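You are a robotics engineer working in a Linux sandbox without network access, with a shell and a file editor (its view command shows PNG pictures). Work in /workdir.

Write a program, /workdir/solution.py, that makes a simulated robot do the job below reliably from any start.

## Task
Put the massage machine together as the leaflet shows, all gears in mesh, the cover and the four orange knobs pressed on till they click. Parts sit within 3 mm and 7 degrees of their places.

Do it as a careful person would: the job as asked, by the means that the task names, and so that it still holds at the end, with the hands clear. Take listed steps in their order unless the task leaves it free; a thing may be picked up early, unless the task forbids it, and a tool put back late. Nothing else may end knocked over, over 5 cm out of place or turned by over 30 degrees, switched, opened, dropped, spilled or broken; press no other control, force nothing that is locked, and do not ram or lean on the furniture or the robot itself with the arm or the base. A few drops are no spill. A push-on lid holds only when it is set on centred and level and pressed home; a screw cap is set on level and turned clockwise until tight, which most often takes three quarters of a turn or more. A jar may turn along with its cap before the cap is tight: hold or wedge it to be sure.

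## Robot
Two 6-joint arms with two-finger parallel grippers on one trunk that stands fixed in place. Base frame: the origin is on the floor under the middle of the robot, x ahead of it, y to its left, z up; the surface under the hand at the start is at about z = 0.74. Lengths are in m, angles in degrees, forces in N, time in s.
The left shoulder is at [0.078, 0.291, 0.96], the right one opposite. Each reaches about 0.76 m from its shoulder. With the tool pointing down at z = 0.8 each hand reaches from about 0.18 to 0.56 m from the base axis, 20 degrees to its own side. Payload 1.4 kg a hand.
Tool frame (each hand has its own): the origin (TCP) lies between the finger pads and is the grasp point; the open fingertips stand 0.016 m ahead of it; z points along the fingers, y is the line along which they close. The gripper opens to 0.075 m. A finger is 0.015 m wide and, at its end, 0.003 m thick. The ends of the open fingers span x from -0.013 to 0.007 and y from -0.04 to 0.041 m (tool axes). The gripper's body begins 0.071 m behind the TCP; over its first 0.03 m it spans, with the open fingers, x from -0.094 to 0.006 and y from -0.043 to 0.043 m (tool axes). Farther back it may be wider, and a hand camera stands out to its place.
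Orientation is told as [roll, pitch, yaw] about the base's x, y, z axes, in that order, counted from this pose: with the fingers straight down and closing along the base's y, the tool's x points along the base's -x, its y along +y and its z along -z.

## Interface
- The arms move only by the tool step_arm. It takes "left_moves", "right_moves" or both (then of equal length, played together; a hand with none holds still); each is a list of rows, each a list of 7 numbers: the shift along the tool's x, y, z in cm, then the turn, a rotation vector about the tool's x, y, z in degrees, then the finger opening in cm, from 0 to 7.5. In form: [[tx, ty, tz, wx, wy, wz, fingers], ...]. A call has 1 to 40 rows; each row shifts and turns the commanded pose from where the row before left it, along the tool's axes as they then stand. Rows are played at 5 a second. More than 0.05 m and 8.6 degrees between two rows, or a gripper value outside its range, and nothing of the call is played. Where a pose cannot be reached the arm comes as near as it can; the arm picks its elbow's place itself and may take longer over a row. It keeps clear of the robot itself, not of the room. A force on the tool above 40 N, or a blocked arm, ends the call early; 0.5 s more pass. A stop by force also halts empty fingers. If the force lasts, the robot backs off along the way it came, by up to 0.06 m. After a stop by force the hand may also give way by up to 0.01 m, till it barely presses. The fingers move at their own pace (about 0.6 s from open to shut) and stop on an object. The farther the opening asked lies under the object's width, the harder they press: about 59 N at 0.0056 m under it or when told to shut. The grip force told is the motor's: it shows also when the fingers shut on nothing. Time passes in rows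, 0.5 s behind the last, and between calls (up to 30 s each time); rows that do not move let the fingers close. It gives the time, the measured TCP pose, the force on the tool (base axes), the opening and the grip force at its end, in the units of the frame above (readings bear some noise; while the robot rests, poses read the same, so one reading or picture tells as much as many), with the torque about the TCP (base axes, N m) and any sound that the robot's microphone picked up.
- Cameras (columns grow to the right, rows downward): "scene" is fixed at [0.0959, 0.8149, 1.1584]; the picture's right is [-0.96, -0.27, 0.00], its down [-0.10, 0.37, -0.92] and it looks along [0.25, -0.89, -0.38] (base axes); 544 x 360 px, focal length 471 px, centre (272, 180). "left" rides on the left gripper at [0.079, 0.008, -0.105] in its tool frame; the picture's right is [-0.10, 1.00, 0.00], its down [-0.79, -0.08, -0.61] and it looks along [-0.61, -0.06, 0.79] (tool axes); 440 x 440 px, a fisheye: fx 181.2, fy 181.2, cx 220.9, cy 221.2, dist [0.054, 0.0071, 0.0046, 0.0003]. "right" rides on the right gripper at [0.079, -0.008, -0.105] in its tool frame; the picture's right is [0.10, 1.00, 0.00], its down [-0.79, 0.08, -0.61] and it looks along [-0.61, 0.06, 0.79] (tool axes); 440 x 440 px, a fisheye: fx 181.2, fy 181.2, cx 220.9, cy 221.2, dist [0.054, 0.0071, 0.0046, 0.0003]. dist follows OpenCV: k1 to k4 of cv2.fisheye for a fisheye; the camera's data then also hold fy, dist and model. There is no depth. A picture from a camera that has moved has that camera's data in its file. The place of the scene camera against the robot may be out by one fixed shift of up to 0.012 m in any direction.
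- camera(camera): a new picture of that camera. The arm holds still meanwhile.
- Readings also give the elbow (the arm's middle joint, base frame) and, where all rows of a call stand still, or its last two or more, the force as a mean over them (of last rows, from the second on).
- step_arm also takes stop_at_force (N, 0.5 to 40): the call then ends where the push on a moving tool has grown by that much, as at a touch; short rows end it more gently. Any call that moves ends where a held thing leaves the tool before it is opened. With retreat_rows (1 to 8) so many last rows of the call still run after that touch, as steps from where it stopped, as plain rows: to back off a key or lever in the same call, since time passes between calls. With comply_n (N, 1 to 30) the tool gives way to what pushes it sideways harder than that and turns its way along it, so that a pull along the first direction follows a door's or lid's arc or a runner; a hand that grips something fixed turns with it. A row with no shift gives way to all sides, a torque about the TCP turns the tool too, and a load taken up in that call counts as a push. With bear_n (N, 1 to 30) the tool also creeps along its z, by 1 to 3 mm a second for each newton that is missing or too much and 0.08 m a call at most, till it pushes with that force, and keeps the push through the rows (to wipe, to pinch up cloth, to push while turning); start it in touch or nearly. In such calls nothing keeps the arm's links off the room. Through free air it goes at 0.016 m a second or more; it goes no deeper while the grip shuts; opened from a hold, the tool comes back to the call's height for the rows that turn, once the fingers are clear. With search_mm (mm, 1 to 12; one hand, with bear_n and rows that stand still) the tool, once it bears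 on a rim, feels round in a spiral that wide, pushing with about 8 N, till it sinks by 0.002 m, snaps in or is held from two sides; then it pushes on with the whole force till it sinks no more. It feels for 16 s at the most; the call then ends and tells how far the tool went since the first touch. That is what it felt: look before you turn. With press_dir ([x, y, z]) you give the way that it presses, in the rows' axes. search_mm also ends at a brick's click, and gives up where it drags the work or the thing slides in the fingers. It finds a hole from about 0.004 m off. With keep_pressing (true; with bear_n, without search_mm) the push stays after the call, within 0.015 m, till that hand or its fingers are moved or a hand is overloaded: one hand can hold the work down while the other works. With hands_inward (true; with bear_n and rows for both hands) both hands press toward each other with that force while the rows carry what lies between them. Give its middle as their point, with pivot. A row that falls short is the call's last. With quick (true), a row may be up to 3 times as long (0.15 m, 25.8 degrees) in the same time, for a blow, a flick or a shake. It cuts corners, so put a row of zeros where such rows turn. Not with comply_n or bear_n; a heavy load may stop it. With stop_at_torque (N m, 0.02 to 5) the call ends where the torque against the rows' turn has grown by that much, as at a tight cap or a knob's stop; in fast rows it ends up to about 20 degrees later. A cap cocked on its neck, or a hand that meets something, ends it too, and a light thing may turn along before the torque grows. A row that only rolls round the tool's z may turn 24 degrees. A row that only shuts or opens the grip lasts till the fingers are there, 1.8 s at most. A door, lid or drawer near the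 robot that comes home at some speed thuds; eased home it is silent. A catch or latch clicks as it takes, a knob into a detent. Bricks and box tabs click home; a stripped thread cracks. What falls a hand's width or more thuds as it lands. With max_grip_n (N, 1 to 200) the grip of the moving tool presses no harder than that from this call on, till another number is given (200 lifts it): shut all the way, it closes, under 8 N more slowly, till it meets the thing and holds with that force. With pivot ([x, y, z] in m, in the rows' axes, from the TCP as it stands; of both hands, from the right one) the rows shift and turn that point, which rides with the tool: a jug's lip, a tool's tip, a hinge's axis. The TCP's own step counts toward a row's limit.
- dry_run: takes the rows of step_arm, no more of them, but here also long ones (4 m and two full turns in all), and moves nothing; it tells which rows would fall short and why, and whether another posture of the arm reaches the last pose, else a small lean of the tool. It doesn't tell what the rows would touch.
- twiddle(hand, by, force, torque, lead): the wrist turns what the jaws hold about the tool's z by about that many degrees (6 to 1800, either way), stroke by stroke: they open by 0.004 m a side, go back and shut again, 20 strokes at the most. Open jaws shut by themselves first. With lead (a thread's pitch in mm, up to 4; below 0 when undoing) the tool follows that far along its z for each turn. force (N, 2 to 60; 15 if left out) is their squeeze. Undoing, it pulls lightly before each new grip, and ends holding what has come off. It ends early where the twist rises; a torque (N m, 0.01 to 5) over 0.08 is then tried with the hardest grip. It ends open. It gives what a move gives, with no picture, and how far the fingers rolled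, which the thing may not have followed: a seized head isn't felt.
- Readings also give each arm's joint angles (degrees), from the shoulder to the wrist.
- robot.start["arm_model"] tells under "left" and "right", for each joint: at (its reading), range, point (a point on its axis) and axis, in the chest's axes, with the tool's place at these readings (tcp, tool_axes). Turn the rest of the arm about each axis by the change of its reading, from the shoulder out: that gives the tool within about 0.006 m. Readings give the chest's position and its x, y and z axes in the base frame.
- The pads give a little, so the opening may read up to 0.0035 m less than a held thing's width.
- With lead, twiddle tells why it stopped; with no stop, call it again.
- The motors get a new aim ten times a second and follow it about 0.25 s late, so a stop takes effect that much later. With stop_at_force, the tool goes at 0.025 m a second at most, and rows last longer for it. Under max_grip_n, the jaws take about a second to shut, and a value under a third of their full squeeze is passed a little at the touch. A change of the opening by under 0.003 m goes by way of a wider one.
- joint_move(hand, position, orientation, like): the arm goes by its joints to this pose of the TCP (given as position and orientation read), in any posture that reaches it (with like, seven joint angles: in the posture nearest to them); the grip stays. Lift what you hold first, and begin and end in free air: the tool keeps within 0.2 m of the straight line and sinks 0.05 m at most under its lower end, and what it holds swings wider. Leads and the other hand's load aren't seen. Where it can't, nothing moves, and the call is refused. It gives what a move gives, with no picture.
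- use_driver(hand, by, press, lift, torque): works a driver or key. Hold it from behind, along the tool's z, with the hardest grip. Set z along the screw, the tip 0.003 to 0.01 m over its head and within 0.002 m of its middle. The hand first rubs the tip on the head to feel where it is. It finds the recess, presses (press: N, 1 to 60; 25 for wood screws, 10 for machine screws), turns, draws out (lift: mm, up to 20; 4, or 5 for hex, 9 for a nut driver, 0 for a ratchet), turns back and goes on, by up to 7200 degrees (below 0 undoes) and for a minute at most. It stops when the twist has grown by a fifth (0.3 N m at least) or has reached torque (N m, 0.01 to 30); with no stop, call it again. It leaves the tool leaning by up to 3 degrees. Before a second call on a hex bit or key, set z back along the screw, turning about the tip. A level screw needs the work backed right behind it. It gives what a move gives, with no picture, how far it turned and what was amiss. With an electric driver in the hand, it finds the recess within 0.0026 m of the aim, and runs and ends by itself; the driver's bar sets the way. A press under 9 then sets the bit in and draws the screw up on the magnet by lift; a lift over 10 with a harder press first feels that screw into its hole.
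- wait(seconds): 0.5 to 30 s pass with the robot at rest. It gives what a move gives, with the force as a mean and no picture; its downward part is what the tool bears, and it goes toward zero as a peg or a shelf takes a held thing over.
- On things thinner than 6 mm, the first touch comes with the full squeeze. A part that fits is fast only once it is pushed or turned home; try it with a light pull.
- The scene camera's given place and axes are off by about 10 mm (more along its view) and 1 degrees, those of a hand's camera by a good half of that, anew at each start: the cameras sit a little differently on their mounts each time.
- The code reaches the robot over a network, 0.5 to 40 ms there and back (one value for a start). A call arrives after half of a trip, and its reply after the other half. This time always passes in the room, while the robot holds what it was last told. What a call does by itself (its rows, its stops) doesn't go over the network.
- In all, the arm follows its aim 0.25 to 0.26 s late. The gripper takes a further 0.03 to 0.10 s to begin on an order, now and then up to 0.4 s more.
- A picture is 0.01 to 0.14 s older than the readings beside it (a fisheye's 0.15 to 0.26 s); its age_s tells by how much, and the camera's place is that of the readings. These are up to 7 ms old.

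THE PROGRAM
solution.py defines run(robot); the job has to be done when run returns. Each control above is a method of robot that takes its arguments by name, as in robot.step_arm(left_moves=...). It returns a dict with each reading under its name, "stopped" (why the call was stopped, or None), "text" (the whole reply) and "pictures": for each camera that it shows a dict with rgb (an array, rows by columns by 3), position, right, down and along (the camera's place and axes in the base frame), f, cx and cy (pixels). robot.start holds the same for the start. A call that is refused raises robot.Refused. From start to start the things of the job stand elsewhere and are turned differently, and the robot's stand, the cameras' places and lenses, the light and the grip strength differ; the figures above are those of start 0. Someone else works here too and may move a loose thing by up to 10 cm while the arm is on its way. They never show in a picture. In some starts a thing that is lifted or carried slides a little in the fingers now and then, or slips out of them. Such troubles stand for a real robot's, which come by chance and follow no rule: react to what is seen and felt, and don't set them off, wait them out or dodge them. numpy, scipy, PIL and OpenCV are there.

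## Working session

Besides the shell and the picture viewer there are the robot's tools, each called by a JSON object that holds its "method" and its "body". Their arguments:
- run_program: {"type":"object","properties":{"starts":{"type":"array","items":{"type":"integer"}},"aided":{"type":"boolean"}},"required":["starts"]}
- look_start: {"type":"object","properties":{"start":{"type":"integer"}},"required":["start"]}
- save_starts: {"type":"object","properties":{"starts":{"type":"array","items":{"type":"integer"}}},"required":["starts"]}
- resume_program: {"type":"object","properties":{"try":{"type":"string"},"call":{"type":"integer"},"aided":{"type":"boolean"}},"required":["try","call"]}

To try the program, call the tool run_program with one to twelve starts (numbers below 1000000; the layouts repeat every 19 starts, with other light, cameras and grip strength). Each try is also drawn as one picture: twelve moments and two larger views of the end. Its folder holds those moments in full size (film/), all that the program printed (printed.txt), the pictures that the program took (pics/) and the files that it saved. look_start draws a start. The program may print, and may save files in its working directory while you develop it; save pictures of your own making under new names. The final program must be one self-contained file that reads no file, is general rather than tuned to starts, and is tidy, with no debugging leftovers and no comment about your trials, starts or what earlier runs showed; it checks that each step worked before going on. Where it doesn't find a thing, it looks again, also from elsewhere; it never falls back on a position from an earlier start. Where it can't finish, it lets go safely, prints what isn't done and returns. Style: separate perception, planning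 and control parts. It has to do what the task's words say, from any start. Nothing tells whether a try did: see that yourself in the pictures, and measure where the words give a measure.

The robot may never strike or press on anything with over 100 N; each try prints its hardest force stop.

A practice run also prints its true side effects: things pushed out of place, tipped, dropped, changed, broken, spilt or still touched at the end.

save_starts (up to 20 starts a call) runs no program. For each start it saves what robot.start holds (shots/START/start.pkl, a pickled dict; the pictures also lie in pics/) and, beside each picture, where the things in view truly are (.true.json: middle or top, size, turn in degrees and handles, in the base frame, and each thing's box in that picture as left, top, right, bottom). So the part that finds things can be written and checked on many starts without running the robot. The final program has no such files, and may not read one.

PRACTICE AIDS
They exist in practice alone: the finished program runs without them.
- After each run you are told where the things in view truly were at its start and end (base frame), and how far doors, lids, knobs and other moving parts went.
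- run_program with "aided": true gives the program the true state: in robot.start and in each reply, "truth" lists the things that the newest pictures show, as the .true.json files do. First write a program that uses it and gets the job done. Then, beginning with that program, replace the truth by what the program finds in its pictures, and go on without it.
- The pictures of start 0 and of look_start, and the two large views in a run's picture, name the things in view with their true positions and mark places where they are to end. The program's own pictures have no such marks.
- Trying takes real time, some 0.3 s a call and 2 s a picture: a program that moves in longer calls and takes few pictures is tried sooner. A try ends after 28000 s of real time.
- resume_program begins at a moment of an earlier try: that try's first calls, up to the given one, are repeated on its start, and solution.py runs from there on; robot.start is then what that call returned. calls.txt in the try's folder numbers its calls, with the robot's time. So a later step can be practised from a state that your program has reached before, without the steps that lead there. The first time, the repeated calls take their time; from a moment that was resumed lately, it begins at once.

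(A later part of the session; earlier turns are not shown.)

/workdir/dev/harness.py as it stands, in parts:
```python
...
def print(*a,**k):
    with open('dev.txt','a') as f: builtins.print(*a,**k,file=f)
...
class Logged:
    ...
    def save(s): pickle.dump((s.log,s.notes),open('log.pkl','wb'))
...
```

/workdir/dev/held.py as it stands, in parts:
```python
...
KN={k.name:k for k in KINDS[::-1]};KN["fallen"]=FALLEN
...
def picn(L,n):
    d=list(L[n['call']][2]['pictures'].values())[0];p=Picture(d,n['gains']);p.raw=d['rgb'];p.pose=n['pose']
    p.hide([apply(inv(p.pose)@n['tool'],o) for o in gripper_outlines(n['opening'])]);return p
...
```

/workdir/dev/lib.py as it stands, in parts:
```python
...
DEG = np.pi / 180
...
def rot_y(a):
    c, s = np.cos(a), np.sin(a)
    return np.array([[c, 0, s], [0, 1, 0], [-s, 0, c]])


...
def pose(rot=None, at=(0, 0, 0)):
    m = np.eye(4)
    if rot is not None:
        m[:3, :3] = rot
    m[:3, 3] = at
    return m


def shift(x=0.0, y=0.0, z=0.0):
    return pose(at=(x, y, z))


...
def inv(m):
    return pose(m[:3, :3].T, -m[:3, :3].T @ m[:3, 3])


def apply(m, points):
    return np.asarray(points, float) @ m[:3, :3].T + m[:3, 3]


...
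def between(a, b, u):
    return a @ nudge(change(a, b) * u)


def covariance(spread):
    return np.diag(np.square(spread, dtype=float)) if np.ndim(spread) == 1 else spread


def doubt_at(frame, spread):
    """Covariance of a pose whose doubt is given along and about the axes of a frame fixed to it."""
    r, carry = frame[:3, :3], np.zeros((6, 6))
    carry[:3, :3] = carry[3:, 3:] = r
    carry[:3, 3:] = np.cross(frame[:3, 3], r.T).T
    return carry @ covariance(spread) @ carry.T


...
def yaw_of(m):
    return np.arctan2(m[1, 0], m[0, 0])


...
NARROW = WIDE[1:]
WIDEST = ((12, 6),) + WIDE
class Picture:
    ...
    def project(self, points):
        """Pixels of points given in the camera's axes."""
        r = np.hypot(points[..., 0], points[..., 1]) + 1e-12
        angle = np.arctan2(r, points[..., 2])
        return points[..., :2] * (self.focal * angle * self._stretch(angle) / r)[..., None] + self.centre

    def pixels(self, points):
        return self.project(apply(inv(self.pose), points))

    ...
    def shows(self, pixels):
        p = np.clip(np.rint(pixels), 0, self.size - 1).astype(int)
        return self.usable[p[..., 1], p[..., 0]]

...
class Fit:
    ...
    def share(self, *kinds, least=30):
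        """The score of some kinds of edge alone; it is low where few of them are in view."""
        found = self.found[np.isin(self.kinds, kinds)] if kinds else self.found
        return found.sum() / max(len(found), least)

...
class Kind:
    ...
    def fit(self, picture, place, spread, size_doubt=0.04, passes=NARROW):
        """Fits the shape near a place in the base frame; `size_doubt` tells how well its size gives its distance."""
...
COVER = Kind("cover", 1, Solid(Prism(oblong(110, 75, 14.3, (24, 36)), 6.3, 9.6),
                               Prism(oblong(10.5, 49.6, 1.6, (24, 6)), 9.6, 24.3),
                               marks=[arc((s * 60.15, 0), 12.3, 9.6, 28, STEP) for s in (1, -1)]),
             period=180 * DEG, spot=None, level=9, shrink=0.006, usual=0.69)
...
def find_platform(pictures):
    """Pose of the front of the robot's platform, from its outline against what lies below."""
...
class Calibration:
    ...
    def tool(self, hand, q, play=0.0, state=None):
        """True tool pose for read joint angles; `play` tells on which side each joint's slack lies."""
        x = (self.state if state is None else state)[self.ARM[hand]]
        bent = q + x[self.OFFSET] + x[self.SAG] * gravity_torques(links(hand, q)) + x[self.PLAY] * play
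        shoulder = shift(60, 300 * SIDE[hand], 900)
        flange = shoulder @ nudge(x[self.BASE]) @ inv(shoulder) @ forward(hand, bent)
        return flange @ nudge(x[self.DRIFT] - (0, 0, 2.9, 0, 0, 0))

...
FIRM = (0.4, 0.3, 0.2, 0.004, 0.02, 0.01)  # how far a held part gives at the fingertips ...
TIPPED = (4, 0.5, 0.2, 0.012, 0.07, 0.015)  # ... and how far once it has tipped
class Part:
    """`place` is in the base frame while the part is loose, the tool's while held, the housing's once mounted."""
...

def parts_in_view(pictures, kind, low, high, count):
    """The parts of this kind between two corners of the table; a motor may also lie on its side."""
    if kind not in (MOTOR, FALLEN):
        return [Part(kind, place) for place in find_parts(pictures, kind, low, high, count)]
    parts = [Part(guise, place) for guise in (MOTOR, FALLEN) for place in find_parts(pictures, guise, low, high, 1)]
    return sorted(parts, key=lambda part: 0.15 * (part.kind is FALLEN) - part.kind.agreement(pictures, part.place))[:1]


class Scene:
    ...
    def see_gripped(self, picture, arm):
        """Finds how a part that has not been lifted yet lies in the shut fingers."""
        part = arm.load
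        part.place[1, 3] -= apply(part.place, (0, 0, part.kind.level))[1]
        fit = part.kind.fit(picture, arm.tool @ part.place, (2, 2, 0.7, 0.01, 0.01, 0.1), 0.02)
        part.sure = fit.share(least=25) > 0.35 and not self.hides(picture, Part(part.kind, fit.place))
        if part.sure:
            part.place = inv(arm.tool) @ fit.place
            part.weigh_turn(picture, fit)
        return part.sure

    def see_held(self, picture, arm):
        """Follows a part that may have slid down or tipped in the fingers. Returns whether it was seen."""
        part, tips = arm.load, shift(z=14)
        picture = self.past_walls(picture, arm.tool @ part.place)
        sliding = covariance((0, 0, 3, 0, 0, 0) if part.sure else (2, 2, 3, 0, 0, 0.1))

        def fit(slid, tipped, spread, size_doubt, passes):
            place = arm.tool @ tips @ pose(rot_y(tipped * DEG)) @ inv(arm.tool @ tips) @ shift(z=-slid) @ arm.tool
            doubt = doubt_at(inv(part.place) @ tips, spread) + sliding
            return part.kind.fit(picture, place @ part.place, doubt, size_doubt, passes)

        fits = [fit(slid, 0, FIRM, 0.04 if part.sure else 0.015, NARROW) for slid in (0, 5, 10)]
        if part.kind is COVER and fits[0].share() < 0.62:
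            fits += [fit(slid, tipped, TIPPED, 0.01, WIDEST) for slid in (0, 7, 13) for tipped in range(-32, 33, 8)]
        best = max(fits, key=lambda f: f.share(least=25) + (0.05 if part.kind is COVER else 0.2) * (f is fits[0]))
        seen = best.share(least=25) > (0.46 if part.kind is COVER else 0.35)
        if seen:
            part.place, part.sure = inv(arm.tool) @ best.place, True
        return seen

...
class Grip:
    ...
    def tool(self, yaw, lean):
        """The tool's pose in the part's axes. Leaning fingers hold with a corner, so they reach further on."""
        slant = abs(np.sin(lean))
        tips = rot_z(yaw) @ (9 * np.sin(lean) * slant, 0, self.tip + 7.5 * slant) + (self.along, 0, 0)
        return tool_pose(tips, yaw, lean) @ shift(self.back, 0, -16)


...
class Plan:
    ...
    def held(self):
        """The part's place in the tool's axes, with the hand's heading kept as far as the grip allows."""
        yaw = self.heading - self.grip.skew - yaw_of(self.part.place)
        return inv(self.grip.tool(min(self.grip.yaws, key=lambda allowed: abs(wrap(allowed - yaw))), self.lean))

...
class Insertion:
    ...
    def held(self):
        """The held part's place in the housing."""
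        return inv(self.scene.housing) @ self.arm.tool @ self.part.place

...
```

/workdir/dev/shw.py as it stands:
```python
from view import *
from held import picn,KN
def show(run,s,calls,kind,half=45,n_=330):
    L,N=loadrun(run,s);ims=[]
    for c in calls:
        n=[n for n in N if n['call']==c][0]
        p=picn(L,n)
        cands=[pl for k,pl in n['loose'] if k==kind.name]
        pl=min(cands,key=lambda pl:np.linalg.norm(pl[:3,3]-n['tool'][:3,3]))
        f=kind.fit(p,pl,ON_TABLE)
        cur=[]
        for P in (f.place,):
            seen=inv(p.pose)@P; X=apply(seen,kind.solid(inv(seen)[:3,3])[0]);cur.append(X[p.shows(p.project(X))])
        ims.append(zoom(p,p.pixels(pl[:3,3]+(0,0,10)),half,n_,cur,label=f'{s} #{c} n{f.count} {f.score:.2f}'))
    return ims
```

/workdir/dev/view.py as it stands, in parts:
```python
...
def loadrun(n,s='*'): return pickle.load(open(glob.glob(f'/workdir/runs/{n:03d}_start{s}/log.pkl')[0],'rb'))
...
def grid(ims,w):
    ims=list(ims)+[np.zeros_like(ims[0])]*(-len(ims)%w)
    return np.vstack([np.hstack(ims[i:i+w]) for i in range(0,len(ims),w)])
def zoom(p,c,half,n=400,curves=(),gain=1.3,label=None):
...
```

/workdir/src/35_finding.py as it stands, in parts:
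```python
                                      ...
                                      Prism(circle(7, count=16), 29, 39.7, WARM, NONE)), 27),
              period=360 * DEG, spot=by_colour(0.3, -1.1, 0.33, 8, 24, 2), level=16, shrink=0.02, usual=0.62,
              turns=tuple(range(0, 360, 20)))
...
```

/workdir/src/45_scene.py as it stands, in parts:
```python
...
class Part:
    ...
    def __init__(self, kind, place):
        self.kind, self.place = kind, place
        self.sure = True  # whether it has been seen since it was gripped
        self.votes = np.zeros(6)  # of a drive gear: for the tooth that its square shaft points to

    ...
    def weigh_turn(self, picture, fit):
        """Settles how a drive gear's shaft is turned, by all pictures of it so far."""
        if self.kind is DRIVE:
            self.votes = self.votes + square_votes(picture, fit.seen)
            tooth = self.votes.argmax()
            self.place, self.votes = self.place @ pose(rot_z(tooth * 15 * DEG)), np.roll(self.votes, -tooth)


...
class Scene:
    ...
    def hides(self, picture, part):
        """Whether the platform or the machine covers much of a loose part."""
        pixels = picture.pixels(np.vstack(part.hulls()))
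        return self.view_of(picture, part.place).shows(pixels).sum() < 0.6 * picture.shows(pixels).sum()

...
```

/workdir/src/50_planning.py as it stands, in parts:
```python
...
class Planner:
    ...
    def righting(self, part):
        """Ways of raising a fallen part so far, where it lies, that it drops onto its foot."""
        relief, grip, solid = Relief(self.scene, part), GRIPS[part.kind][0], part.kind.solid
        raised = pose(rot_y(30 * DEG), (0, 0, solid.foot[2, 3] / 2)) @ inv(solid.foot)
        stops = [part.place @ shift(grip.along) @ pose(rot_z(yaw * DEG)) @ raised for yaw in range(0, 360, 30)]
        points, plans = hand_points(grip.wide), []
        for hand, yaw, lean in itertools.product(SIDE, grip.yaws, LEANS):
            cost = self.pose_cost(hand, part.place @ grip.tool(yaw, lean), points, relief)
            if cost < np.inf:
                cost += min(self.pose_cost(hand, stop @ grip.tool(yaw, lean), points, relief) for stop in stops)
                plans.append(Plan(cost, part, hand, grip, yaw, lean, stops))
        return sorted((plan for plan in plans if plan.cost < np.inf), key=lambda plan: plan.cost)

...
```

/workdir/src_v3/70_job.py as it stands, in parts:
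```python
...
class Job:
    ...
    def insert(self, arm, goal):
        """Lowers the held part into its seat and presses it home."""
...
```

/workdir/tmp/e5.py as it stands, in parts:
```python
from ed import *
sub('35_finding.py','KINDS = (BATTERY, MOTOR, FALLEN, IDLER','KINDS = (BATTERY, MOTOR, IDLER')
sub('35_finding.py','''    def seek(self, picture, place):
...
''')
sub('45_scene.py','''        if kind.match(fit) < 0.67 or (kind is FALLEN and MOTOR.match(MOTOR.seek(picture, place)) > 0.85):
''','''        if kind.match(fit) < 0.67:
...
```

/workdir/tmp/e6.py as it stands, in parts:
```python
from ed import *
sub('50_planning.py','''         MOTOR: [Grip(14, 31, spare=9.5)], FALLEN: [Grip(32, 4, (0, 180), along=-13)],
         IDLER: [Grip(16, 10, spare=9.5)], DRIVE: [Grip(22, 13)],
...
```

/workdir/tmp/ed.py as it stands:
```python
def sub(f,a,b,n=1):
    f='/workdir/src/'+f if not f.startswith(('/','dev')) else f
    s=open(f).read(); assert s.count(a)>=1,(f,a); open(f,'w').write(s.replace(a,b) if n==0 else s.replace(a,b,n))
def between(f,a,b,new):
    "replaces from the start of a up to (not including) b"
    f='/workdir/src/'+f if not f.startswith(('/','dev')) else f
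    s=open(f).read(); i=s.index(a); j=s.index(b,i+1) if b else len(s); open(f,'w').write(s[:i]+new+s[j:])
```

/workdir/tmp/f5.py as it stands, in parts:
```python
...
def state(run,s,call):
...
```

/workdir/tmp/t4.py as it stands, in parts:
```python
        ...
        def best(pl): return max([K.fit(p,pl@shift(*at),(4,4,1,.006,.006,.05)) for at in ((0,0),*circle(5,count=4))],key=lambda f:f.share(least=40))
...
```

```bash
cd /workdir/tmp && export OMP_NUM_THREADS=1 && python - <<'E'
from ed import *
sub('50_planning.py','rot_y(30 * DEG), (0, 0, solid.foot[2, 3] / 2)','rot_y(35 * DEG), (0, 0, 0.6 * solid.foot[2, 3])')
sub('35_finding.py','level=16, shrink=0.02, usual=0.62','level=16, shrink=0.02, usual=0.58')
E
cd ..; ./build.sh dev/none.py; cat tmp/v4.py; awk '/PICK idler/{n++} n==2' runs/025_start45/dev.txt | head -42 | cut -c1-170; grep -c "gripped False" runs/02[3-5]*/dev.txt | grep -v ":0" | tr '\n' ' '
```

```text
import sys;sys.path.insert(0,'/workdir/dev')
from shw import *
run,s=map(int,sys.argv[1:3])
L,N=loadrun(run,s);ims=[]
for c in map(int,sys.argv[3:]):
    i=[i for i,n in enumerate(N) if n['call']>=c][0];n=N[i];p=picn(L,n);k=KN[n['load'][0]]
    pl=n['tool']@(N[i+1]['load'] or n['load'])[1]
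    f=k.fit(p,pl,(2,2,2,.01,.01,.01));s0=k.fit(p,pl,[1e-3]*6,1e-5).seen
    X=[apply(z,k.solid(inv(z)[:3,3])[0]) for z in (s0,f.seen)]
    ims.append(zoom(p,p.pixels(pl[:3,3]+(0,0,12)),40 if k is KNOB else 60,330,[x[p.shows(p.project(x))] for x in X],label=f"{n['call']} {f.score:.2f} {change(n['tool']@pose(at=(inv(n['tool'])@pl)[:3,3]),pose(n['tool'][:3,:3],f.place[:3,3]))[:3].round(1)}",gain=1.6))
save(grid(ims,5))
#161 t276 PICK idler left lean 0 heading 8 width 16 cost 3.0 via table
  #163 loose True [492.  168.6] 8 true-est [-0.9 -2.6 -0.9  0.3  0. ]
  #164 trim [ 2.8 -1.   1.9] -> [-1.3  0.1 -1.3] [0.1 0.1 0.2] n 1
  #165 trim [ 0.1 -0.5 -0.4] -> [ 0.1 -0.5 -0.4] [ 0.1  0.  -0.1] n 0
  #165 at grasp [-0.  -0.4] z -0.4
  #167 gripped True w14.9 [-0.7  0.1 25.4]
  #179 loose True [354.9 -51.8] -120 true-est [ 0.9 -0.7  0.3  1.   0. ]
runs/023_start1/dev.txt:1 runs/023_start21/dev.txt:1 runs/023_start22/dev.txt:4 runs/023_start25/dev.txt:2 runs/023_start27/dev.txt:1 runs/023_start3/dev.txt:3 runs/023_start30/dev.txt:1 runs/023_start36/dev.txt:2 runs/023_start9/dev.txt:3 runs/024_start19/dev.txt:2 runs/024_start20/dev.txt:1 runs/024_start23/dev.txt:1 runs/024_start24/dev.txt:1 runs/024_start26/dev.txt:2 runs/024_start29/dev.txt:2 runs/024_start31/dev.txt:1 runs/024_start32/dev.txt:1 runs/024_start44/dev.txt:3 runs/024_start47/dev.txt:3 runs/024_start55/dev.txt:1 runs/025_start34/dev.txt:3 runs/025_start37/dev.txt:2 runs/025_start38/dev.txt:1 runs/025_start40/dev.txt:2 runs/025_start41/dev.txt:2 runs/025_start45/dev.txt:2 runs/025_start63/dev.txt:4 runs/025_start66/dev.txt:1 runs/025_start68/dev.txt:1 
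```

```bash
cd /workdir && export OMP_NUM_THREADS=1; awk '/PICK idler/{n++} n==1' runs/025_start45/dev.txt | head -40 | cut -c1-150; cat > tmp/s2.py <<'E'
import glob,re,collections
for d in sorted(glob.glob('runs/02[3-5]_start*')):
    t=open(d+'/dev.txt').read()
    for blk in re.split(r'\n(?=#\d+ t\d+ PICK)',t)[1:]:
        k=blk.split()[3]
        if k!='knob' and ('gripped False' in blk or 'held(not' in blk):
            print(d[5:],blk.split('\n')[0][:60],'g' if 'gripped False' in blk else '',re.findall(r'#(\d+) held\(not',blk),blk.count('bear6 '))
E
python tmp/s2.py
```

```text
#114 t206 PICK idler right lean 20 heading 22 width 16 cost 2.5 
  #116 loose True [ 592.8 -144.5] 7 true-est [-0.2 -0.3 -0.4 -0.7  0. ]
  #116 trim [0.2 0.3 1.8] -> [0.2 0.3 1.8] [ 0.5 -0.3  1.3] n 0
  #118 trim [-2.7  0.  -1.6] -> [-0.1  0.  -1.5] [ 0.2 -0.1  0.1] n 1
  #118 at grasp [0.6 0.1] z -1.6
  #120 gripped False w14.9 [ 8.3  0.  27.4]
  #123 look est [-1.1 -0.4 31.2  0.2  0.3  0.3] true [ 0.2  3.5 32.3 -0.5  0. ] F [0.1 0.  2.5] w14.9
  #123 held(not seen) est [-1.1 -0.4 31.2  0.2  0.3  0.3] true [ 0.2  3.5 32.3 -0.5  0. ] F [0.1 0.  2.5] w14.9
  #125 look est [ 0.8 -1.9 14.9 -0.4  0.5 -0. ] true [ 1.1  2.5 15.3 -0.5  1. ] F [-0.2 -0.7  1.9] w14.9
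  #125 held(not seen) est [ 0.8 -1.9 14.9 -0.4  0.5 -0. ] true [ 1.1  2.5 15.3 -0.5  1. ] F [-0.2 -0.7  1.9] w14.9
  #128 trim [-1.8 -0.8 -2.2] -> [-0.7 -0.1 -4.8] [0.1 0.1 0.3] n 3
  #130 bear6 est [-0.  -0.4 11.   0.1 -0.1 -0.3] true  F [-2.9 -0.5  1.8] w14.9
  #132 bear6w est [-0.5  4.6 11.   0.2 -1.1 -0.9] true  F [-1.8 -0.7  0.7] w14.9
  #133 look est [-1.3  4.4 11.   0.2 -1.1 -0.9] true [-0.7  8.6 12.3 -1.5  1. ] F [-1.8 -0.7  0.7] w14.9
  #133 home? idler [ 0.2 -0.1 10.9 -0.   0.1 -1.7] true [-0.7  8.6 12.3 -1.5  1. ]
  #137 look est [ 1.5  0.3 15.9 -0.1  0.  -0.1] true [ 2.2  4.5 16.3 -0.5  1. ] F [ 0.  -1.1  2.5] w14.9
  #137 held(not seen) est [ 1.5  0.3 15.9 -0.1  0.  -0.1] true [ 2.2  4.5 16.3 -0.5  1. ] F [ 0.  -1.1  2.5] w14.9
  #140 trim [ 0.1 -1.4 -1.1] -> [-0.4 -0.2 -3.4] [0.  0.3 0.2] n 3
  #142 bear6 est [ 0.3 -1.  11.3 -0.1  0.4 -0.2] true  F [1.2 0.1 0.9] w14.9
  #144 bear6w est [-0.9  4.1 11.2  0.5 -0.6 -0.7] true  F [-0.8 -0.3  0.2] w14.9
  #145 look est [-1.2  4.2 10.9  0.5 -0.6 -0.7] true [-0.7  8.6 12.3 -1.5  1. ] F [-0.8 -0.3  0.2] w14.9
  #145 home? idler [ 0.   0.3 10.9 -0.1  0.  -1.1] true [-0.7  8.6 12.3 -1.5  1. ]
  #149 look est [ 0.2 -0.9 15.8 -0.1  0.1  0.1] true [ 1.2  3.5 16.3 -0.5  1. ] F [ 0.1 -1.   2.7] w14.9
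  #149 held(not seen) est [ 0.2 -0.9 15.8 -0.1  0.1  0.1] true [ 1.2  3.5 16.3 -0.5  1. ] F [ 0.1 -1.   2.7] w14.9
  #149 trim [ 0.3 -0.4 -1.2] -> [ 0.3 -0.4 -1.2] [ 0.1  0.1 -0.1] n 0
  #151 bear6 est [ 0.1 -3.7  8.9 -0.2  0.6  0.1] true  F [-2.2  0.   1. ] w14.9
  #153 bear6w est [ 0.3 -3.8 -0.6 -0.3  0.7 -0.4] true  F [ 4.7  2.2 -0.5] w14.9
  #154 look est [-0.6 -4.5 -0.8 -0.3  0.8 -0.4] true [ 0.1  0.5  0.3 -1.5  1. ] F [ 4.7  2.2 -0.5] w14.9
  #154 home? idler [-0.2  0.   1.4 -0.1  0.1 -0.2] true [ 0.1  0.5  0.3 -1.5  1. ]
DONE idler [-0.1 -0.3  1.1  0.   0.  -1.3] true [ 0.  -0.5 -0.7 -1.5  0. ]
  #161 loose True [491.9 169. ] 7 true-est [-0.5 -2.5 -0.6  0.6  0. ]
023_start1 #212 t356 PICK drive gear right lean 30 heading 29 width 22  g [] 1
023_start21 #56 t102 PICK motor left lean 30 heading -30 width 14 cost 3 g [] 1
023_start25 #32 t83 PICK battery left lean 50 heading -19 width 52 cost  g [] 0
023_start25 #151 t241 PICK drive gear right lean 30 heading 0 width 22 c g [] 1
023_start30 #83 t141 PICK motor right lean 30 heading 13 width 14 cost 3 g [] 1
023_start36 #131 t218 PICK drive gear right lean 30 heading 1 width 22 c g [] 1
023_start36 #157 t255 PICK drive gear right lean 40 heading 3 width 22 c g [] 0
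023_start9 #115 t206 PICK idler right lean 50 heading 14 width 16 cost  g [] 0
023_start9 #225 t443 PICK drive gear right lean 40 heading 25 width 22  g [] 0
023_start9 #311 t587 PICK disc left lean 50 heading -36 width 22.5 cost g [] 0
024_start20 #163 t262 PICK drive gear right lean 30 heading 29 width 22  g [] 1
024_start23 #161 t250 PICK drive gear left lean 30 heading 5 width 22 co g [] 1
024_start26 #218 t390 PICK drive gear right lean 50 heading -1 width 22  g [] 0
024_start26 #234 t414 PICK drive gear right lean 20 heading -20 width 22 g [] 1
024_start44 #32 t84 PICK battery left lean 50 heading -19 width 52 cost  g [] 0
024_start44 #76 t158 PICK motor left lean 30 heading -4 width 14 cost 2. g [] 1
024_start44 #145 t249 PICK drive gear right lean 30 heading 0 width 22 c g [] 1
024_start47 #119 t208 PICK idler right lean 50 heading -1 width 16 cost  g [] 0
024_start47 #158 t303 PICK drive gear right lean 40 heading 9 width 22 c g [] 0
024_start47 #288 t529 PICK disc left lean 50 heading -38 width 22.5 cost g [] 0
024_start55 #137 t234 PICK drive gear right lean 30 heading 1 width 22 c g [] 1
025_start34 #52 t95 PICK motor right lean 30 heading -8 width 14 cost 3. g [] 1
025_start34 #123 t189 PICK drive gear right lean 20 heading 0 width 22 c g [] 1
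025_start40 #58 t113 PICK motor left lean 40 heading 13 width 14 cost 3. g [] 0
025_start41 #58 t113 PICK motor left lean 0 heading -10 width 14 cost 0. g ['67', '142'] 6
025_start45 #114 t206 PICK idler right lean 20 heading 22 width 16 cost  g ['123', '125', '137', '149'] 3
025_start45 #225 t414 PICK drive gear right lean 20 heading 17 width 22   ['233'] 1
025_start45 #246 t443 PICK drive gear right lean 50 heading -1 width 22  g [] 0
025_start63 #32 t83 PICK battery left lean 50 heading -20 width 52 cost  g [] 0
025_start63 #73 t149 PICK motor left lean 30 heading -6 width 14 cost 2. g [] 1
025_start63 #148 t244 PICK drive gear right lean 30 heading 15 width 22  g [] 1
025_start66 #123 t219 PICK idler right lean 50 heading 1 width 16 cost 4 g [] 0
025_start68 #53 t122 PICK battery right lean 10 heading -1 width 52 cost g ['63'] 1
```

```bash
cd /workdir && export OMP_NUM_THREADS=1; cat > tmp/v9.py <<'E'
import sys;sys.path.insert(0,'/workdir/dev')
from shw import *
ims=[]
for a in sys.argv[1:]:
    run,s,c=map(int,a.split(':'));L,N=loadrun(run,s)
    n=[n for n in N if n['call']>=c][0];p=picn(L,n);k=KN[n['load'][0]]
    pl=n['tool']@n['load'][1]
    f=k.fit(p,pl,(2,2,.7,.01,.01,.1),.02);s0=k.fit(p,pl,[1e-3]*6,1e-5).seen
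    X=[apply(z,k.solid(inv(z)[:3,3])[0]) for z in (s0,f.seen)]
    ims.append(zoom(p,p.pixels(pl[:3,3]+(0,0,12)),55,300,[x[p.shows(p.project(x))] for x in X],label=f"{a} n{f.count} {f.score:.2f}",gain=1.6))
save(grid(ims,4))
E
python tmp/v9.py 25:45:120 25:45:123 25:45:125 25:45:137 25:34:58 24:55:143 25:66:129 25:68:63
```

```text
(no output)
```

View /workdir/tmp/a.png

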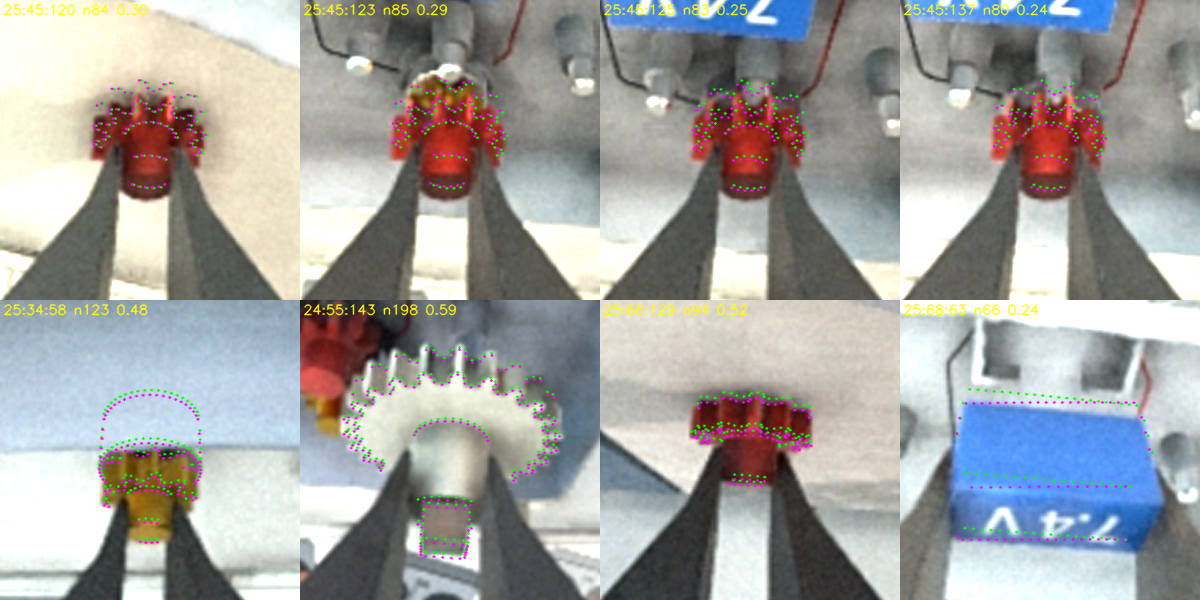

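```bash
cd /workdir/tmp && export OMP_NUM_THREADS=1 && cp ../dev/lib.py ../dev/lib_old.py && cat > e7.py <<'E'
from ed import *
sub('45_scene.py','''        fit = part.kind.fit(picture, arm.tool @ part.place, (2, 2, 0.7, 0.01, 0.01, 0.1), 0.02)
''','''        fits = [part.kind.fit(picture, along_pads(arm.tool, by) @ arm.tool @ part.place, (2, 2, 0.7, 0.01, 0.01, 0.1), 0.02)
                for by in (0, -4, 4)]
        fit = max(fits, key=lambda f: f.share(least=25) + 0.05 * (f is fits[0]))
''')
between('45_scene.py','''        sliding = covariance((0, 0, 3''','''        best = max(fits, key=lambda f: f.share(least=25) + (0.05 if''','''        place, sliding = arm.tool @ part.place, (0, 0, 3, 0, 0, 0) if part.sure else (2, 2, 3, 0, 0, 0.1)

        def fit(move, spread, size_doubt, passes):
            doubt = doubt_at(inv(place) @ tips, spread) + covariance(sliding)
            return part.kind.fit(picture, move @ place, doubt, size_doubt, passes)

        fits = [fit(shift(z=-slid), FIRM, 0.04 if part.sure else 0.015, NARROW) for slid in (0, 5, 10)]
        if part.kind is COVER and fits[0].share() < 0.62:
            fits += [fit(tips @ pose(rot_y(tipped * DEG)) @ inv(tips) @ shift(z=-slid), TIPPED, 0.01, WIDEST)
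                     for slid in (0, 7, 13) for tipped in range(-32, 33, 8)]
        elif not part.sure:
            fits += [fit(along_pads(arm.tool, by), FIRM, 0.015, NARROW) for by in (-4, 4)]
''')
sub('45_scene.py','part, tips = arm.load, shift(z=14)','part, tips = arm.load, arm.tool @ shift(z=14)')
sub('45_scene.py','''def parts_in_view''','''def along_pads(tool, distance):
    """A level shift in the direction that the shut fingers leave free."""
    return pose(at=distance * np.cross(tool[:3, 1], (0, 0, 1)))


def parts_in_view''')
E
python e7.py; cd ..; ./build.sh dev/none.py; cat > dev/heldtest.py <<'E'
import sys,re;sys.path.insert(0,'/workdir/dev')
from shw import *
import lib,lib_old,types
def one(d):
    run,s=int(d.split('/')[-1][:3]),int(d.split('start')[1]);L,N=loadrun(run,s);out=[]
    txt=open(d+'/dev.txt').read();byc={n['call']:n for n in N}
    from replay import Fake
    P=[picn(L,n) for n in N[:14]];plat=find_platform(P)
    for blk in re.split(r'\n(?=#\d+ t\d+ PICK)',txt)[1:]:
        g=re.search(r'#(\d+) gripped',blk)
        looks=re.findall(r'#(\d+) look est \[([^\]]*)\] true \[([^\]]*)\].*\n(?:  votes.*\n)?  #\1 held',blk)[:2]
        if not g or not looks or byc[int(g[1])]['load'][0]=='cover': continue
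        res=[]
        for M in (lib_old,lib):
            n=byc[int(g[1])];k={k.name:k for k in M.KINDS}[n['load'][0]]
            part=M.Part(k,n['load'][1].copy());sc=M.Scene();sc.platform=plat
            def setup(n):
                h=n['housing'];sc.calibration.state[72:]=h[0,3],h[1,3],yaw_of(h)
                sc.mounted=[M.Part({k.name:k for k in M.KINDS}[a],b) for a,b in n['mounted']]
                return picn(L,n),types.SimpleNamespace(tool=n['tool'],load=part)
            ok=[sc.see_gripped(*setup(n))]
            for c,e,t in looks:
                n=byc[int(c)];ok.append(sc.see_held(*setup(n)))
            e,t=(np.array(x.split()[:3],float) for x in (e,t))
            m=inv(n['housing'])@n['tool'];err=(m@part.place)[:3,3]-(m@n['load'][1])[:3,3]+e-t
            res.append((ok,err))
        out.append((run,s,int(g[1]),k.name,res))
    return out
if __name__=='__main__':
    from multiprocessing import Pool
    D=sorted(g for r in sys.argv[1:] for g in glob.glob(f'/workdir/runs/{int(r):03d}_start*'))
    with Pool(2) as pool: R=sum(pool.map(one,D,1),[])
    E=np.array([[np.linalg.norm(r[4][i][1][:2]) for i in (0,1)] for r in R]);E=E[E.min(1)<15]
    print(len(E),'rms',np.sqrt((E**2).mean(0)),'>2:',(E>2).sum(0))
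    for run,s,c,k,((o0,e0),(o1,e1)) in R:
        if np.linalg.norm(e0-e1)>.7 or 2.2<np.linalg.norm(e1[:2])<15: print(run,s,c,k,np.array(o0)*1,e0.round(1),'->',np.array(o1)*1,e1.round(1))
E
time python dev/heldtest.py 24 25
```

```text
265 rms [1.23 1.14] >2: [19 18]
24 26 52 battery [1 1 1] [-0.5  0.4  2.1] -> [1 1 1] [-0.4  1.3  1.3]
24 29 132 drive gear [1 1 1] [ 2.5  1.9 -1. ] -> [1 1 1] [ 2.5  1.9 -1. ]
24 31 112 idler [1 1 1] [ 2.   1.1 -1.5] -> [1 1 1] [ 2.   1.1 -1.5]
24 44 179 drive gear [1 1 1] [ 2.4  0.5 -0.3] -> [1 1 1] [ 2.4  0.5 -0.3]
24 55 386 knob [1 1 1] [ 1.9 -1.4  0.4] -> [1 1 1] [ 1.9 -1.4  0.4]
25 34 154 drive gear [1 1 1] [ 3.6  0.7 -1.2] -> [1 1 1] [ 3.6  0.7 -1.2]
25 40 469 knob [0 1 1] [ 0.5 -2.5  1.8] -> [0 1 1] [ 0.5 -2.5  1.8]
25 41 64 motor [0 0 1] [ 0.2 -6.5 -0.9] -> [0 1 1] [ 0.3  0.8 -1.9]
25 45 120 idler [0 0 0] [-0.3 -4.4 -0.4] -> [1 1 1] [0.3 1.4 0. ]
25 45 230 drive gear [1 0 1] [-0.3  2.7 -0.7] -> [1 0 1] [-0.3  2.7 -0.7]
25 52 83 idler [1 1 1] [ 2.1  1.5 -0.7] -> [1 1 1] [ 2.1  1.5 -0.7]
25 52 318 knob [1 1 1] [ 0.  -0.5 -1.4] -> [1 1 1] [ 0.8  0.5 -2.6]
25 63 180 drive gear [1 1 1] [2.2 0.1 0.1] -> [1 1 1] [2.2 0.1 0.1]
25 68 60 battery [0 0 1] [-0.1  0.3  0.3] -> [1 1 1] [-0.1  2.5 -2.6]
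25 68 87 motor [1 1 1] [-0.  -2.4  1.1] -> [1 1 1] [-0.  -2.4  1.1]
25 68 161 drive gear [1 1 1] [ 1.1  2.3 -0.5] -> [1 1 1] [ 1.1  2.3 -0.5]
real	0m36.712s
user	1m4.191s
sys	0m5.964s
```

```bash
cd /workdir && export OMP_NUM_THREADS=1; awk '/PICK battery/{n++} n==2' runs/025_start68/dev.txt | head -14 | cut -c1-150; grep -n "def see_gripped" -A40 src/45_scene.py
```

```text
#36 t95 PICK battery right lean 50 heading -24 width 22 cost 8.2 via table
  #38 loose True [ 712.9 -339.9] -43 true-est [-0.4  0.5  0.  -0.7  0. ]
  #38 trim [0.8 1.7 3.3] -> [0.8 1.7 3.3] [ 0.3 -0.4 -0. ] n 0
  #40 trim [-0.9  1.8  0.6] -> [-0.9  1.8  0.6] [ 0.1  0.1 -0.2] n 0
  #40 at grasp [0.4 1.4] z 0.7
  #42 gripped True w21.3 [20.   0.1 28.4]
  #53 loose True [ 558.4 -157.4] 89 true-est [-1.6  1.6 -0.2  1.2  0. ]
186:    def see_gripped(self, picture, arm):
187-        """Finds how a part that has not been lifted yet lies in the shut fingers."""
188-        part = arm.load
189-        part.place[1, 3] -= apply(part.place, (0, 0, part.kind.level))[1]
190-        fits = [part.kind.fit(picture, along_pads(arm.tool, by) @ arm.tool @ part.place, (2, 2, 0.7, 0.01, 0.01, 0.1), 0.02)
191-                for by in (0, -4, 4)]
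192-        fit = max(fits, key=lambda f: f.share(least=25) + 0.05 * (f is fits[0]))
193-        part.sure = fit.share(least=25) > 0.35 and not self.hides(picture, Part(part.kind, fit.place))
194-        if part.sure:
195-            part.place = inv(arm.tool) @ fit.place
196-            part.weigh_turn(picture, fit)
197-        return part.sure
198-
199-    def see_held(self, picture, arm):
200-        """Follows a part that may have slid down or tipped in the fingers. Returns whether it was seen."""
201-        part, tips = arm.load, arm.tool @ shift(z=14)
202-        picture = self.past_walls(picture, arm.tool @ part.place)
203-        place, sliding = arm.tool @ part.place, (0, 0, 3, 0, 0, 0) if part.sure else (2, 2, 3, 0, 0, 0.1)
204-
205-        def fit(move, spread, size_doubt, passes):
206-            doubt = doubt_at(inv(place) @ tips, spread) + covariance(sliding)
207-            return part.kind.fit(picture, move @ place, doubt, size_doubt, passes)
208-
209-        fits = [fit(shift(z=-slid), FIRM, 0.04 if part.sure else 0.015, NARROW) for slid in (0, 5, 10)]
210-        if part.kind is COVER and fits[0].share() < 0.62:
211-            fits += [fit(tips @ pose(rot_y(tipped * DEG)) @ inv(tips) @ shift(z=-slid), TIPPED, 0.01, WIDEST)
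212-                     for slid in (0, 7, 13) for tipped in range(-32, 33, 8)]
213-        elif not part.sure:
214-            fits += [fit(along_pads(arm.tool, by), FIRM, 0.015, NARROW) for by in (-4, 4)]
215-        best = max(fits, key=lambda f: f.share(least=25) + (0.05 if part.kind is COVER else 0.2) * (f is fits[0]))
216-        seen = best.share(least=25) > (0.46 if part.kind is COVER else 0.35)
217-        if seen:
218-            part.place, part.sure = inv(arm.tool) @ best.place, True
219-        return seen
220-
221-    def see_in_seat(self, picture, kind, goal):
222-        """Place in the housing of a part that stands at or straight over its goal, or None."""
223-        picture = self.past_walls(picture, self.housing @ goal)
224-        fits = [kind.fit(picture, self.housing @ shift(z=z) @ goal, (0.6, 0.6, 3, 0.01, 0.01, 0.08))
225-                for z in (0, 5, 10)]
226-        fit = max(fits, key=lambda f: f.share(least=25))
```

```bash
cd /workdir && export OMP_NUM_THREADS=1; awk '/PICK battery/{n++} n==3' runs/025_start68/dev.txt | head -18 | cut -c1-150; cd tmp; cat > e8.py <<'E'
from ed import *
between('45_scene.py','''        fits = [part.kind.fit(picture, along_pads''','''    def see_held''','''        places = [along_pads(arm.tool, by) @ arm.tool @ part.place for by in (0, -4, 4)]
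        fits = [part.kind.fit(picture, place, (2, 2, 0.7, 0.01, 0.01, 0.1), 0.02) for place in places]
        fit = max(fits, key=lambda f: f.share(least=25) + 0.1 * (f is fits[0]))
        seen = fit.share(least=25) > 0.35 and not self.hides(picture, Part(part.kind, fit.place))
        part.sure = seen and fit is fits[0]
        if seen:
            part.place = inv(arm.tool) @ fit.place
            part.weigh_turn(picture, fit)
        return seen

''')
sub('45_scene.py','''            part.place, part.sure = inv(arm.tool) @ best.place, True
''','''            part.place, part.sure = inv(arm.tool) @ best.place, part.sure or best is fits[0]
''')
sub('45_scene.py',"# whether it has been seen since it was gripped","# whether it has been seen where it was expected since it was gripped")
E
python e8.py; cd ..; ./build.sh dev/none.py; python dev/heldtest.py 23 24 25
```

```text
#53 t122 PICK battery right lean 10 heading -1 width 52 cost 1.7 
  #55 loose True [ 558.1 -157.5] 89 true-est [-1.3  1.5 -0.1  0.9  0. ]
  #57 trim [ 2.8 -0.6  3.9] -> [-0.1  0.7 -3.1] [-0.5  0.7 -0.3] n 2
  #58 trim [-0.3  0.  -1.8] -> [-0.3  0.  -1.8] [-0.   0.3  0.2] n 0
  #58 at grasp [0.5 0. ] z -1.7
  #60 gripped False w51.2 [ 5.5 -0.1 34.9]
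  #63 look est [ 3.   0.7 47.8  0.7  0.3 -0. ] true [ 2.7  2.8 51.4  1.   0. ] F [2.4 0.5 1.1] w51.2
  #63 held(not seen) est [ 3.   0.7 47.8  0.7  0.3 -0. ] true [ 2.7  2.8 51.4  1.   0. ] F [2.4 0.5 1.1] w51.2
  #66 look est [ 0.5 -0.1 15.4  0.4  0.1  0.1] true [ 0.7  1.8 18.4  1.   0. ] F [ 0.1 -0.1  1.4] w51.2
  #66 held est [ 0.6  2.1 18.7 -1.5  0.1 -0.4] true [ 0.7  1.8 18.4  1.   0. ] F [ 0.1 -0.1  1.4] w51.2
  #69 trim [ 1.7 -0.6  2.2] -> [-1.8 -1.  -2.5] [-0.  -1.1  0.4] n 3
  #71 bear6 est [ 1.2 -2.1 11.  -1.1 -0.  -0.4] true  F [1.4 0.6 1.6] w51.2
  #73 bear6w est [ 0.  -0.  -0.1 -1.6 -0.3 -0.6] true  F [-2.5 -1.1  2.7] w51.2
  #74 look est [ 0.1  0.5  0.7 -1.6 -0.2 -0.6] true [ 0.8 -0.2  0.4  1.   1. ] F [-2.5 -1.1  2.7] w51.2
  #74 home? battery [ 0.   0.   0.3 -0.1 -0.  -1.3] true [ 0.8 -0.2  0.4  1.   1. ]
DONE battery [ 0.1  0.2  1.  -0.1  0.1  0.3] true [ 0.8 -0.2  0.4  1.   0. ]
  #80 loose True [580.8 -29.5] -3 true-est [-0.5  0.5  0.3  0.2  0. ]
#80 t157 PICK motor right lean 30 heading 26 width 14 cost 2.7 
400 rms [1.21 1.15] >2: [26 24]
23 21 342 knob [1 1 1] [ 1.5 -1.8  0.3] -> [1 1 1] [ 1.5 -1.8  0.3]
23 25 55 battery [1 1 1] [ 0.6  3.2 -2. ] -> [1 1 1] [ 0.6  3.2 -2. ]
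23 25 181 drive gear [1 1 1] [ 2.1  0.7 -0.4] -> [1 1 1] [ 2.1  0.7 -0.4]
23 30 156 drive gear [1 1 1] [ 2.2 -1.   0.2] -> [1 1 1] [ 2.2 -1.   0.2]
23 9 355 knob [1 1 1] [2.2 1.  1. ] -> [1 1 1] [2.2 1.  1. ]
24 26 52 battery [1 1 1] [-0.5  0.4  2.1] -> [1 1 1] [0.  0.7 1.5]
24 29 132 drive gear [1 1 1] [ 2.5  1.9 -1. ] -> [1 1 1] [ 2.5  1.9 -1. ]
24 31 112 idler [1 1 1] [ 2.   1.1 -1.5] -> [1 1 1] [ 2.   1.1 -1.5]
24 44 179 drive gear [1 1 1] [ 2.4  0.5 -0.3] -> [1 1 1] [ 2.4  0.5 -0.3]
24 55 386 knob [1 1 1] [ 1.9 -1.4  0.4] -> [1 1 1] [ 1.9 -1.4  0.4]
25 34 154 drive gear [1 1 1] [ 3.6  0.7 -1.2] -> [1 1 1] [ 3.6  0.7 -1.2]
25 40 469 knob [0 1 1] [ 0.5 -2.5  1.8] -> [0 1 1] [ 0.5 -2.5  1.8]
25 41 64 motor [0 0 1] [ 0.2 -6.5 -0.9] -> [0 1 1] [ 0.4  0.7 -1.8]
25 45 120 idler [0 0 0] [-0.3 -4.4 -0.4] -> [1 1 1] [0.3 0.3 0.9]
25 45 230 drive gear [1 0 1] [-0.3  2.7 -0.7] -> [1 0 1] [-0.3  2.7 -0.7]
25 52 83 idler [1 1 1] [ 2.1  1.5 -0.7] -> [1 1 1] [ 2.1  1.5 -0.7]
25 63 154 drive gear [0 1 1] [ 0.7 -0.4  1.9] -> [0 1 1] [ 0.9 -1.1  2.4]
25 63 180 drive gear [1 1 1] [2.2 0.1 0.1] -> [1 1 1] [2.2 0.1 0.1]
25 68 60 battery [0 0 1] [-0.1  0.3  0.3] -> [1 1 1] [ 0.1  1.7 -1.8]
25 68 87 motor [1 1 1] [-0.  -2.4  1.1] -> [1 1 1] [-0.  -2.4  1.1]
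25 68 161 drive gear [1 1 1] [ 1.1  2.3 -0.5] -> [1 1 1] [ 1.1  2.3 -0.5]
```

```bash
cd /workdir/dev && export OMP_NUM_THREADS=1; cat phase.py; for r in 23 24 25; do python phase.py $r; done 2>&1 | cut -c1-220
```

```text
from view import *
import sys
SE=[s for st in leaflet_steps() for s in st if s.kind in(MOTOR,IDLER,DRIVE,DISC)]
W={'motor':'motor','idler':'idler','drive gear':'drive','disc':'disc'}
for d in sorted(g for r in sys.argv[1:] for g in glob.glob(f'/workdir/runs/{int(r):03d}_start*')):
    L,N=pickle.load(open(d+'/log.pkl','rb'));H=None;hist=[[] for s in SE]
    for n in N:
        T=L[n['call']][2].get('truth') or []
        h=[t for t in T if 'housing' in t['name']]
        if h: H=flat(h[0]['centre'][0]*1e3,h[0]['centre'][1]*1e3,h[0]['yaw']*DEG)
        if H is None or n['load']: continue
        for s,o in zip(SE,hist):
            for t in T:
                if W[s.kind.name] in t['name']:
                    c=apply(inv(H),np.array(t['centre'])*1e3)
                    if np.linalg.norm(c[:2]-s.drawn[:2,3])<5: o.append(round(wrap(t['yaw']*DEG-yaw_of(H)-yaw_of(s.drawn),s.kind.period)/DEG))
    print(d.split('start')[1].rjust(3),*[f"{s.kind.name[:3]} {o[0]}>{o[-1]}".ljust(11) if o else '-' for s,o in zip(SE,hist)])
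  1 mot 2>2     idl 0>0     idl 2>2     dri 1>3     dri 1>-1    dis 2>3     dis -1>-1  
 14 mot 0>0     idl 0>0     idl 0>0     dri 0>0     dri -1>0    dis 0>0     dis 0>0    
 21 mot 0>0     idl 1>1     idl -1>-1   dri 0>1     dri 2>2     dis 0>3     dis 2>2    
 22 mot 0>0     idl 1>1     idl 0>0     dri 1>1     dri 0>1     dis 0>2     dis -1>2   
 25 mot 0>0     idl 1>1     idl -1>-1   dri -1>1    dri 0>-1    dis -2>1    dis -2>-1  
 27 mot 0>0     idl 0>0     idl 0>0     dri 0>1     dri -1>-2   dis 1>2     dis -1>-2  
 28 mot 1>1     idl 2>2     - - - - -
  3 mot 1>1     idl 1>1     idl 1>1     dri 1>1     dri 0>-2    dis 1>1     dis 0>-2   
 30 mot -1>-1   idl -1>-1   idl 1>2     dri 0>0     dri -1>-1   dis 1>0     dis -2>-1  
 33 mot -1>-1   idl 0>0     idl -2>-2   dri 0>-1    dri 0>0     dis -1>1    dis 0>0    
 36 mot 0>0     idl 0>2     idl 0>0     dri -2>-3   dri 1>1     dis -2>-3   dis -1>0   
  9 mot 1>1     idl 0>0     idl 1>1     dri 1>0     dri -1>-1   dis 0>0     dis -1>0   
 19 mot 1>1     idl 1>1     idl -1>-1   dri 0>0     dri 1>-1    dis 0>0     dis 0>-1   
 20 mot 1>1     idl 2>2     idl -1>-1   dri 0>0     dri 2>1     dis 0>2     dis 1>0    
 23 mot 0>0     idl -1>-1   idl -1>-1   dri 0>1     dri 0>-1    dis -1>1    dis 0>-2   
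 24 mot -2>-2   idl 0>-1    idl -2>-2   dri -1>1    dri 0>2     dis -2>2    dis 0>1    
 26 mot 1>1     idl 0>0     idl 0>0     dri 2>1     dri 0>-1    dis 2>0     dis -1>-1  
 29 mot 0>0     idl 1>0     idl -1>0    dri 0>1     dri 1>-2    dis 0>2     dis -1>-2  
 31 mot -1>-1   idl 1>1     idl 0>0     dri -1>-1   dri 1>2     dis -1>-2   dis 1>1    
 32 mot 0>1     idl -1>2    idl -1>0    dri -2>-1   dri -1>0    dis -1>-1   dis -1>0   
 44 mot 1>1     idl -2>-2   idl 2>3     dri 1>3     dri -1>-3   dis 2>3     dis -2>-3  
 47 mot 0>0     idl 0>0     idl 0>0     dri 1>-1    dri 1>1     dis 1>-1    dis 0>0    
 49 - - - - - - -
 55 mot 0>0     idl 0>0     idl 0>0     dri 1>-1    dri 0>0     dis 1>-1    dis 0>0    
 34 mot 1>1     idl -1>-1   idl 3>3     dri 0>0     dri -3>-2   dis 0>0     dis -2>-2  
 35 mot 0>0     idl 0>0     idl 2>2     dri 0>-1    dri -1>-1   dis 0>2     dis -2>-2  
 37 mot 0>0     idl 0>2     idl -1>-1   dri -1>-3   dri -1>-1   dis -1>-3   dis 0>-1   
 38 mot -1>-1   idl 1>1     idl -1>1    dri 0>-3    dri -2>-2   dis -1>-3   dis -2>-2  
 40 mot 2>2     idl -2>-2   idl 2>2     dri 2>1     dri -1>-1   dis 1>1     dis -1>-1  
 41 mot 1>2     idl -1>-1   idl 2>2     dri 1>0     dri 0>-1    dis 1>-1    dis 0>0    
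 45 mot 2>3     idl -2>-1   idl 0>0     dri 2>2     dri 2>1     dis 3>3     dis 0>0    
 46 - - - - - - -
 52 mot -3>-3   idl 1>1     idl -2>-2   dri -1>-2   dri 0>0     dis -2>-2   dis 2>0    
 63 mot -2>-1   idl -1>-1   idl 0>1     dri 0>0     dri 0>-1    dis 0>0     dis -1>-2  
 66 mot 1>1     idl 0>4     idl 0>3     dri -1>-4   dri 1>0     dis -4>-5   dis -1>-1  
 68 mot 0>0     idl 2>1     idl 0>0     dri 1>2     dri 2>2     dis 2>2     dis 0>1    
```

```bash
cd /workdir; for d in 025_start63 024_start20 024_start44 025_start66; do echo "== $d"; awk '/PICK knob/{n++} n>=1' runs/$d/dev.txt | grep -E "PICK|disc turn|bear[0-9]+w? est|PRESS" | cut -c1-120 | awk '/PICK/{if(last)print last; last=""; print; next} /disc turn/{last=$0; next} {if(last)print last; last=""; print}' | tail -12; done; tail -c 600 runs/025_start63/printed.txt; ls runs/025_start63/film | head -20
```

```text
== 025_start63
#326 t512 PICK knob left lean 10 heading -0 width 28.6 cost 0.6 
  #338 disc turn 0.1 -> 0.1 true-est [ 0.1 -0.  -0.2 -0.1  0. ]
  #341 bear6 est [ 0.4  0.8 -1.6  0.4 -0.2  0.1] true  F [ 0.8 -0.7  0.4] w27.4
PRESS 10
#353 t556 PICK knob right lean 10 heading 150 width 28.6 cost 1.4 
  #365 disc turn 98.0 -> 98.0 true-est [-0.1  0.  -0.2 -1.   0. ]
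  #370 bear6 est [ 0.3 -1.6  0.  -0.2  0.   0.1] true  F [0.4 0.7 0. ] w27.4
PRESS 10
#381 t594 PICK knob right lean 30 heading 0 width 28.6 cost 3.0 
  #392 disc turn 97.0 -> 98.0 true-est [-0.2  1.  -0.2 -2.   0. ]
  #397 bear6 est [-0.7  1.5 -1.8  0.2 -0.5 -0.3] true  F [-4.6 -3.4  2.3] w27.4
PRESS 10
== 024_start20
#363 t564 PICK knob left lean 0 heading -150 width 28.6 cost 0.3 
  #376 disc turn 179.6 -> 179.7 true-est [-0.9 -0.  -0.2  0.3  0. ]
  #381 bear6 est [-1.3 -1.6 -0.4  0.4 -0.  -0.1] true  F [ 0.4 -0.6  3.2] w27.3
#386 t594 PICK knob left lean 0 heading -135 width 28.6 cost 0.8 
  #397 disc turn 98.8 -> 99.0 true-est [-0.2  0.  -0.2 -0.   0. ]
  #402 bear6 est [-0.7  0.6  4.2 -0.1 -0.3 -0.2] true  F [-2.   3.   0.1] w27.3
  #404 bear6w est [-3.2 -0.3 -3.4  0.5 -0.5 -0.1] true  F [ 2.1 -3.9  0.7] w27.3
PRESS 10
#415 t643 PICK knob left lean 20 heading -45 width 28.6 cost 4.1 
  #425 disc turn 96.8 -> 96.7 true-est [-0.2  1.  -0.2  1.3  0. ]
  #428 bear6 est [ 1.1  1.9 -3.1 -0.7 -0.2 -0.2] true  F [-5.4  3.9  1.1] w27.5
PRESS 10
== 024_start44
#292 t459 PICK knob left lean 0 heading -150 width 28.6 cost 0.4 
  #302 disc turn -175.4 -> -175.4 true-est [-0.8  0.  -0.2  0.4  0. ]
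  #306 bear6 est [-0.6  0.7 -2.5 -0.2 -0.4  0.2] true  F [ 4.3 -1.4  0.6] w27.3
PRESS 10
#317 t501 PICK knob left lean 20 heading -0 width 28.6 cost 1.8 
  #328 disc turn 96.6 -> 96.6 true-est [-0.1  1.  -0.2 -0.6  0. ]
  #331 bear6 est [-0.9 -1.1 -1.5  0.4  0.3  0. ] true  F [-0.5  1.1 -0.1] w27.3
PRESS 10
#343 t540 PICK knob right lean 30 heading 0 width 28.6 cost 3.0 
  #353 disc turn 95.5 -> 97.6 true-est [-0.1  1.  -0.2 -2.6  0. ]
  #358 bear6 est [-0.3  2.3 -2.1 -0.1 -0.4 -0.3] true  F [-0.8 -1.   0.8] w27.3
PRESS 10
== 025_start66
  #389 disc turn 174.6 -> 174.4 true-est [-0.9  0.1 -0.2  1.6  0. ]
  #394 bear6 est [-0.5  1.8 -2.1  0.1  0.1 -0.2] true  F [-5.7 -2.4  0. ] w27.3
PRESS 10
#405 t787 PICK knob right lean 10 heading 0 width 28.6 cost 0.6 
  #416 disc turn 96.6 -> 96.6 true-est [-0.1  0.9 -0.2  0.4  0. ]
  #420 bear6 est [ 0.2 -2.2 -2.1  0.1  0.7 -0.1] true  F [-6.  -0.7  1. ] w27.3
PRESS 10
#434 t836 PICK knob left lean 20 heading 0 width 28.6 cost 3.2 via table
#452 t865 PICK knob right lean 10 heading -43 width 28.6 cost 1.0 
  #463 disc turn 96.6 -> 97.2 true-est [-0.1  0.9 -0.2 -0.2  0. ]
  #468 bear6 est [ 0.2  2.2 -2.1 -0.1 -0.5 -0.7] true  F [-6.9 -1.   1.1] w27.3
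PRESS 10
00_0s.png
01_29s.png
02_83s.png
03_108s.png
04_144s.png
05_178s.png
06_224s.png
07_278s.png
08_344s.png
09_424s.png
10_530s.png
11_628s.png
```

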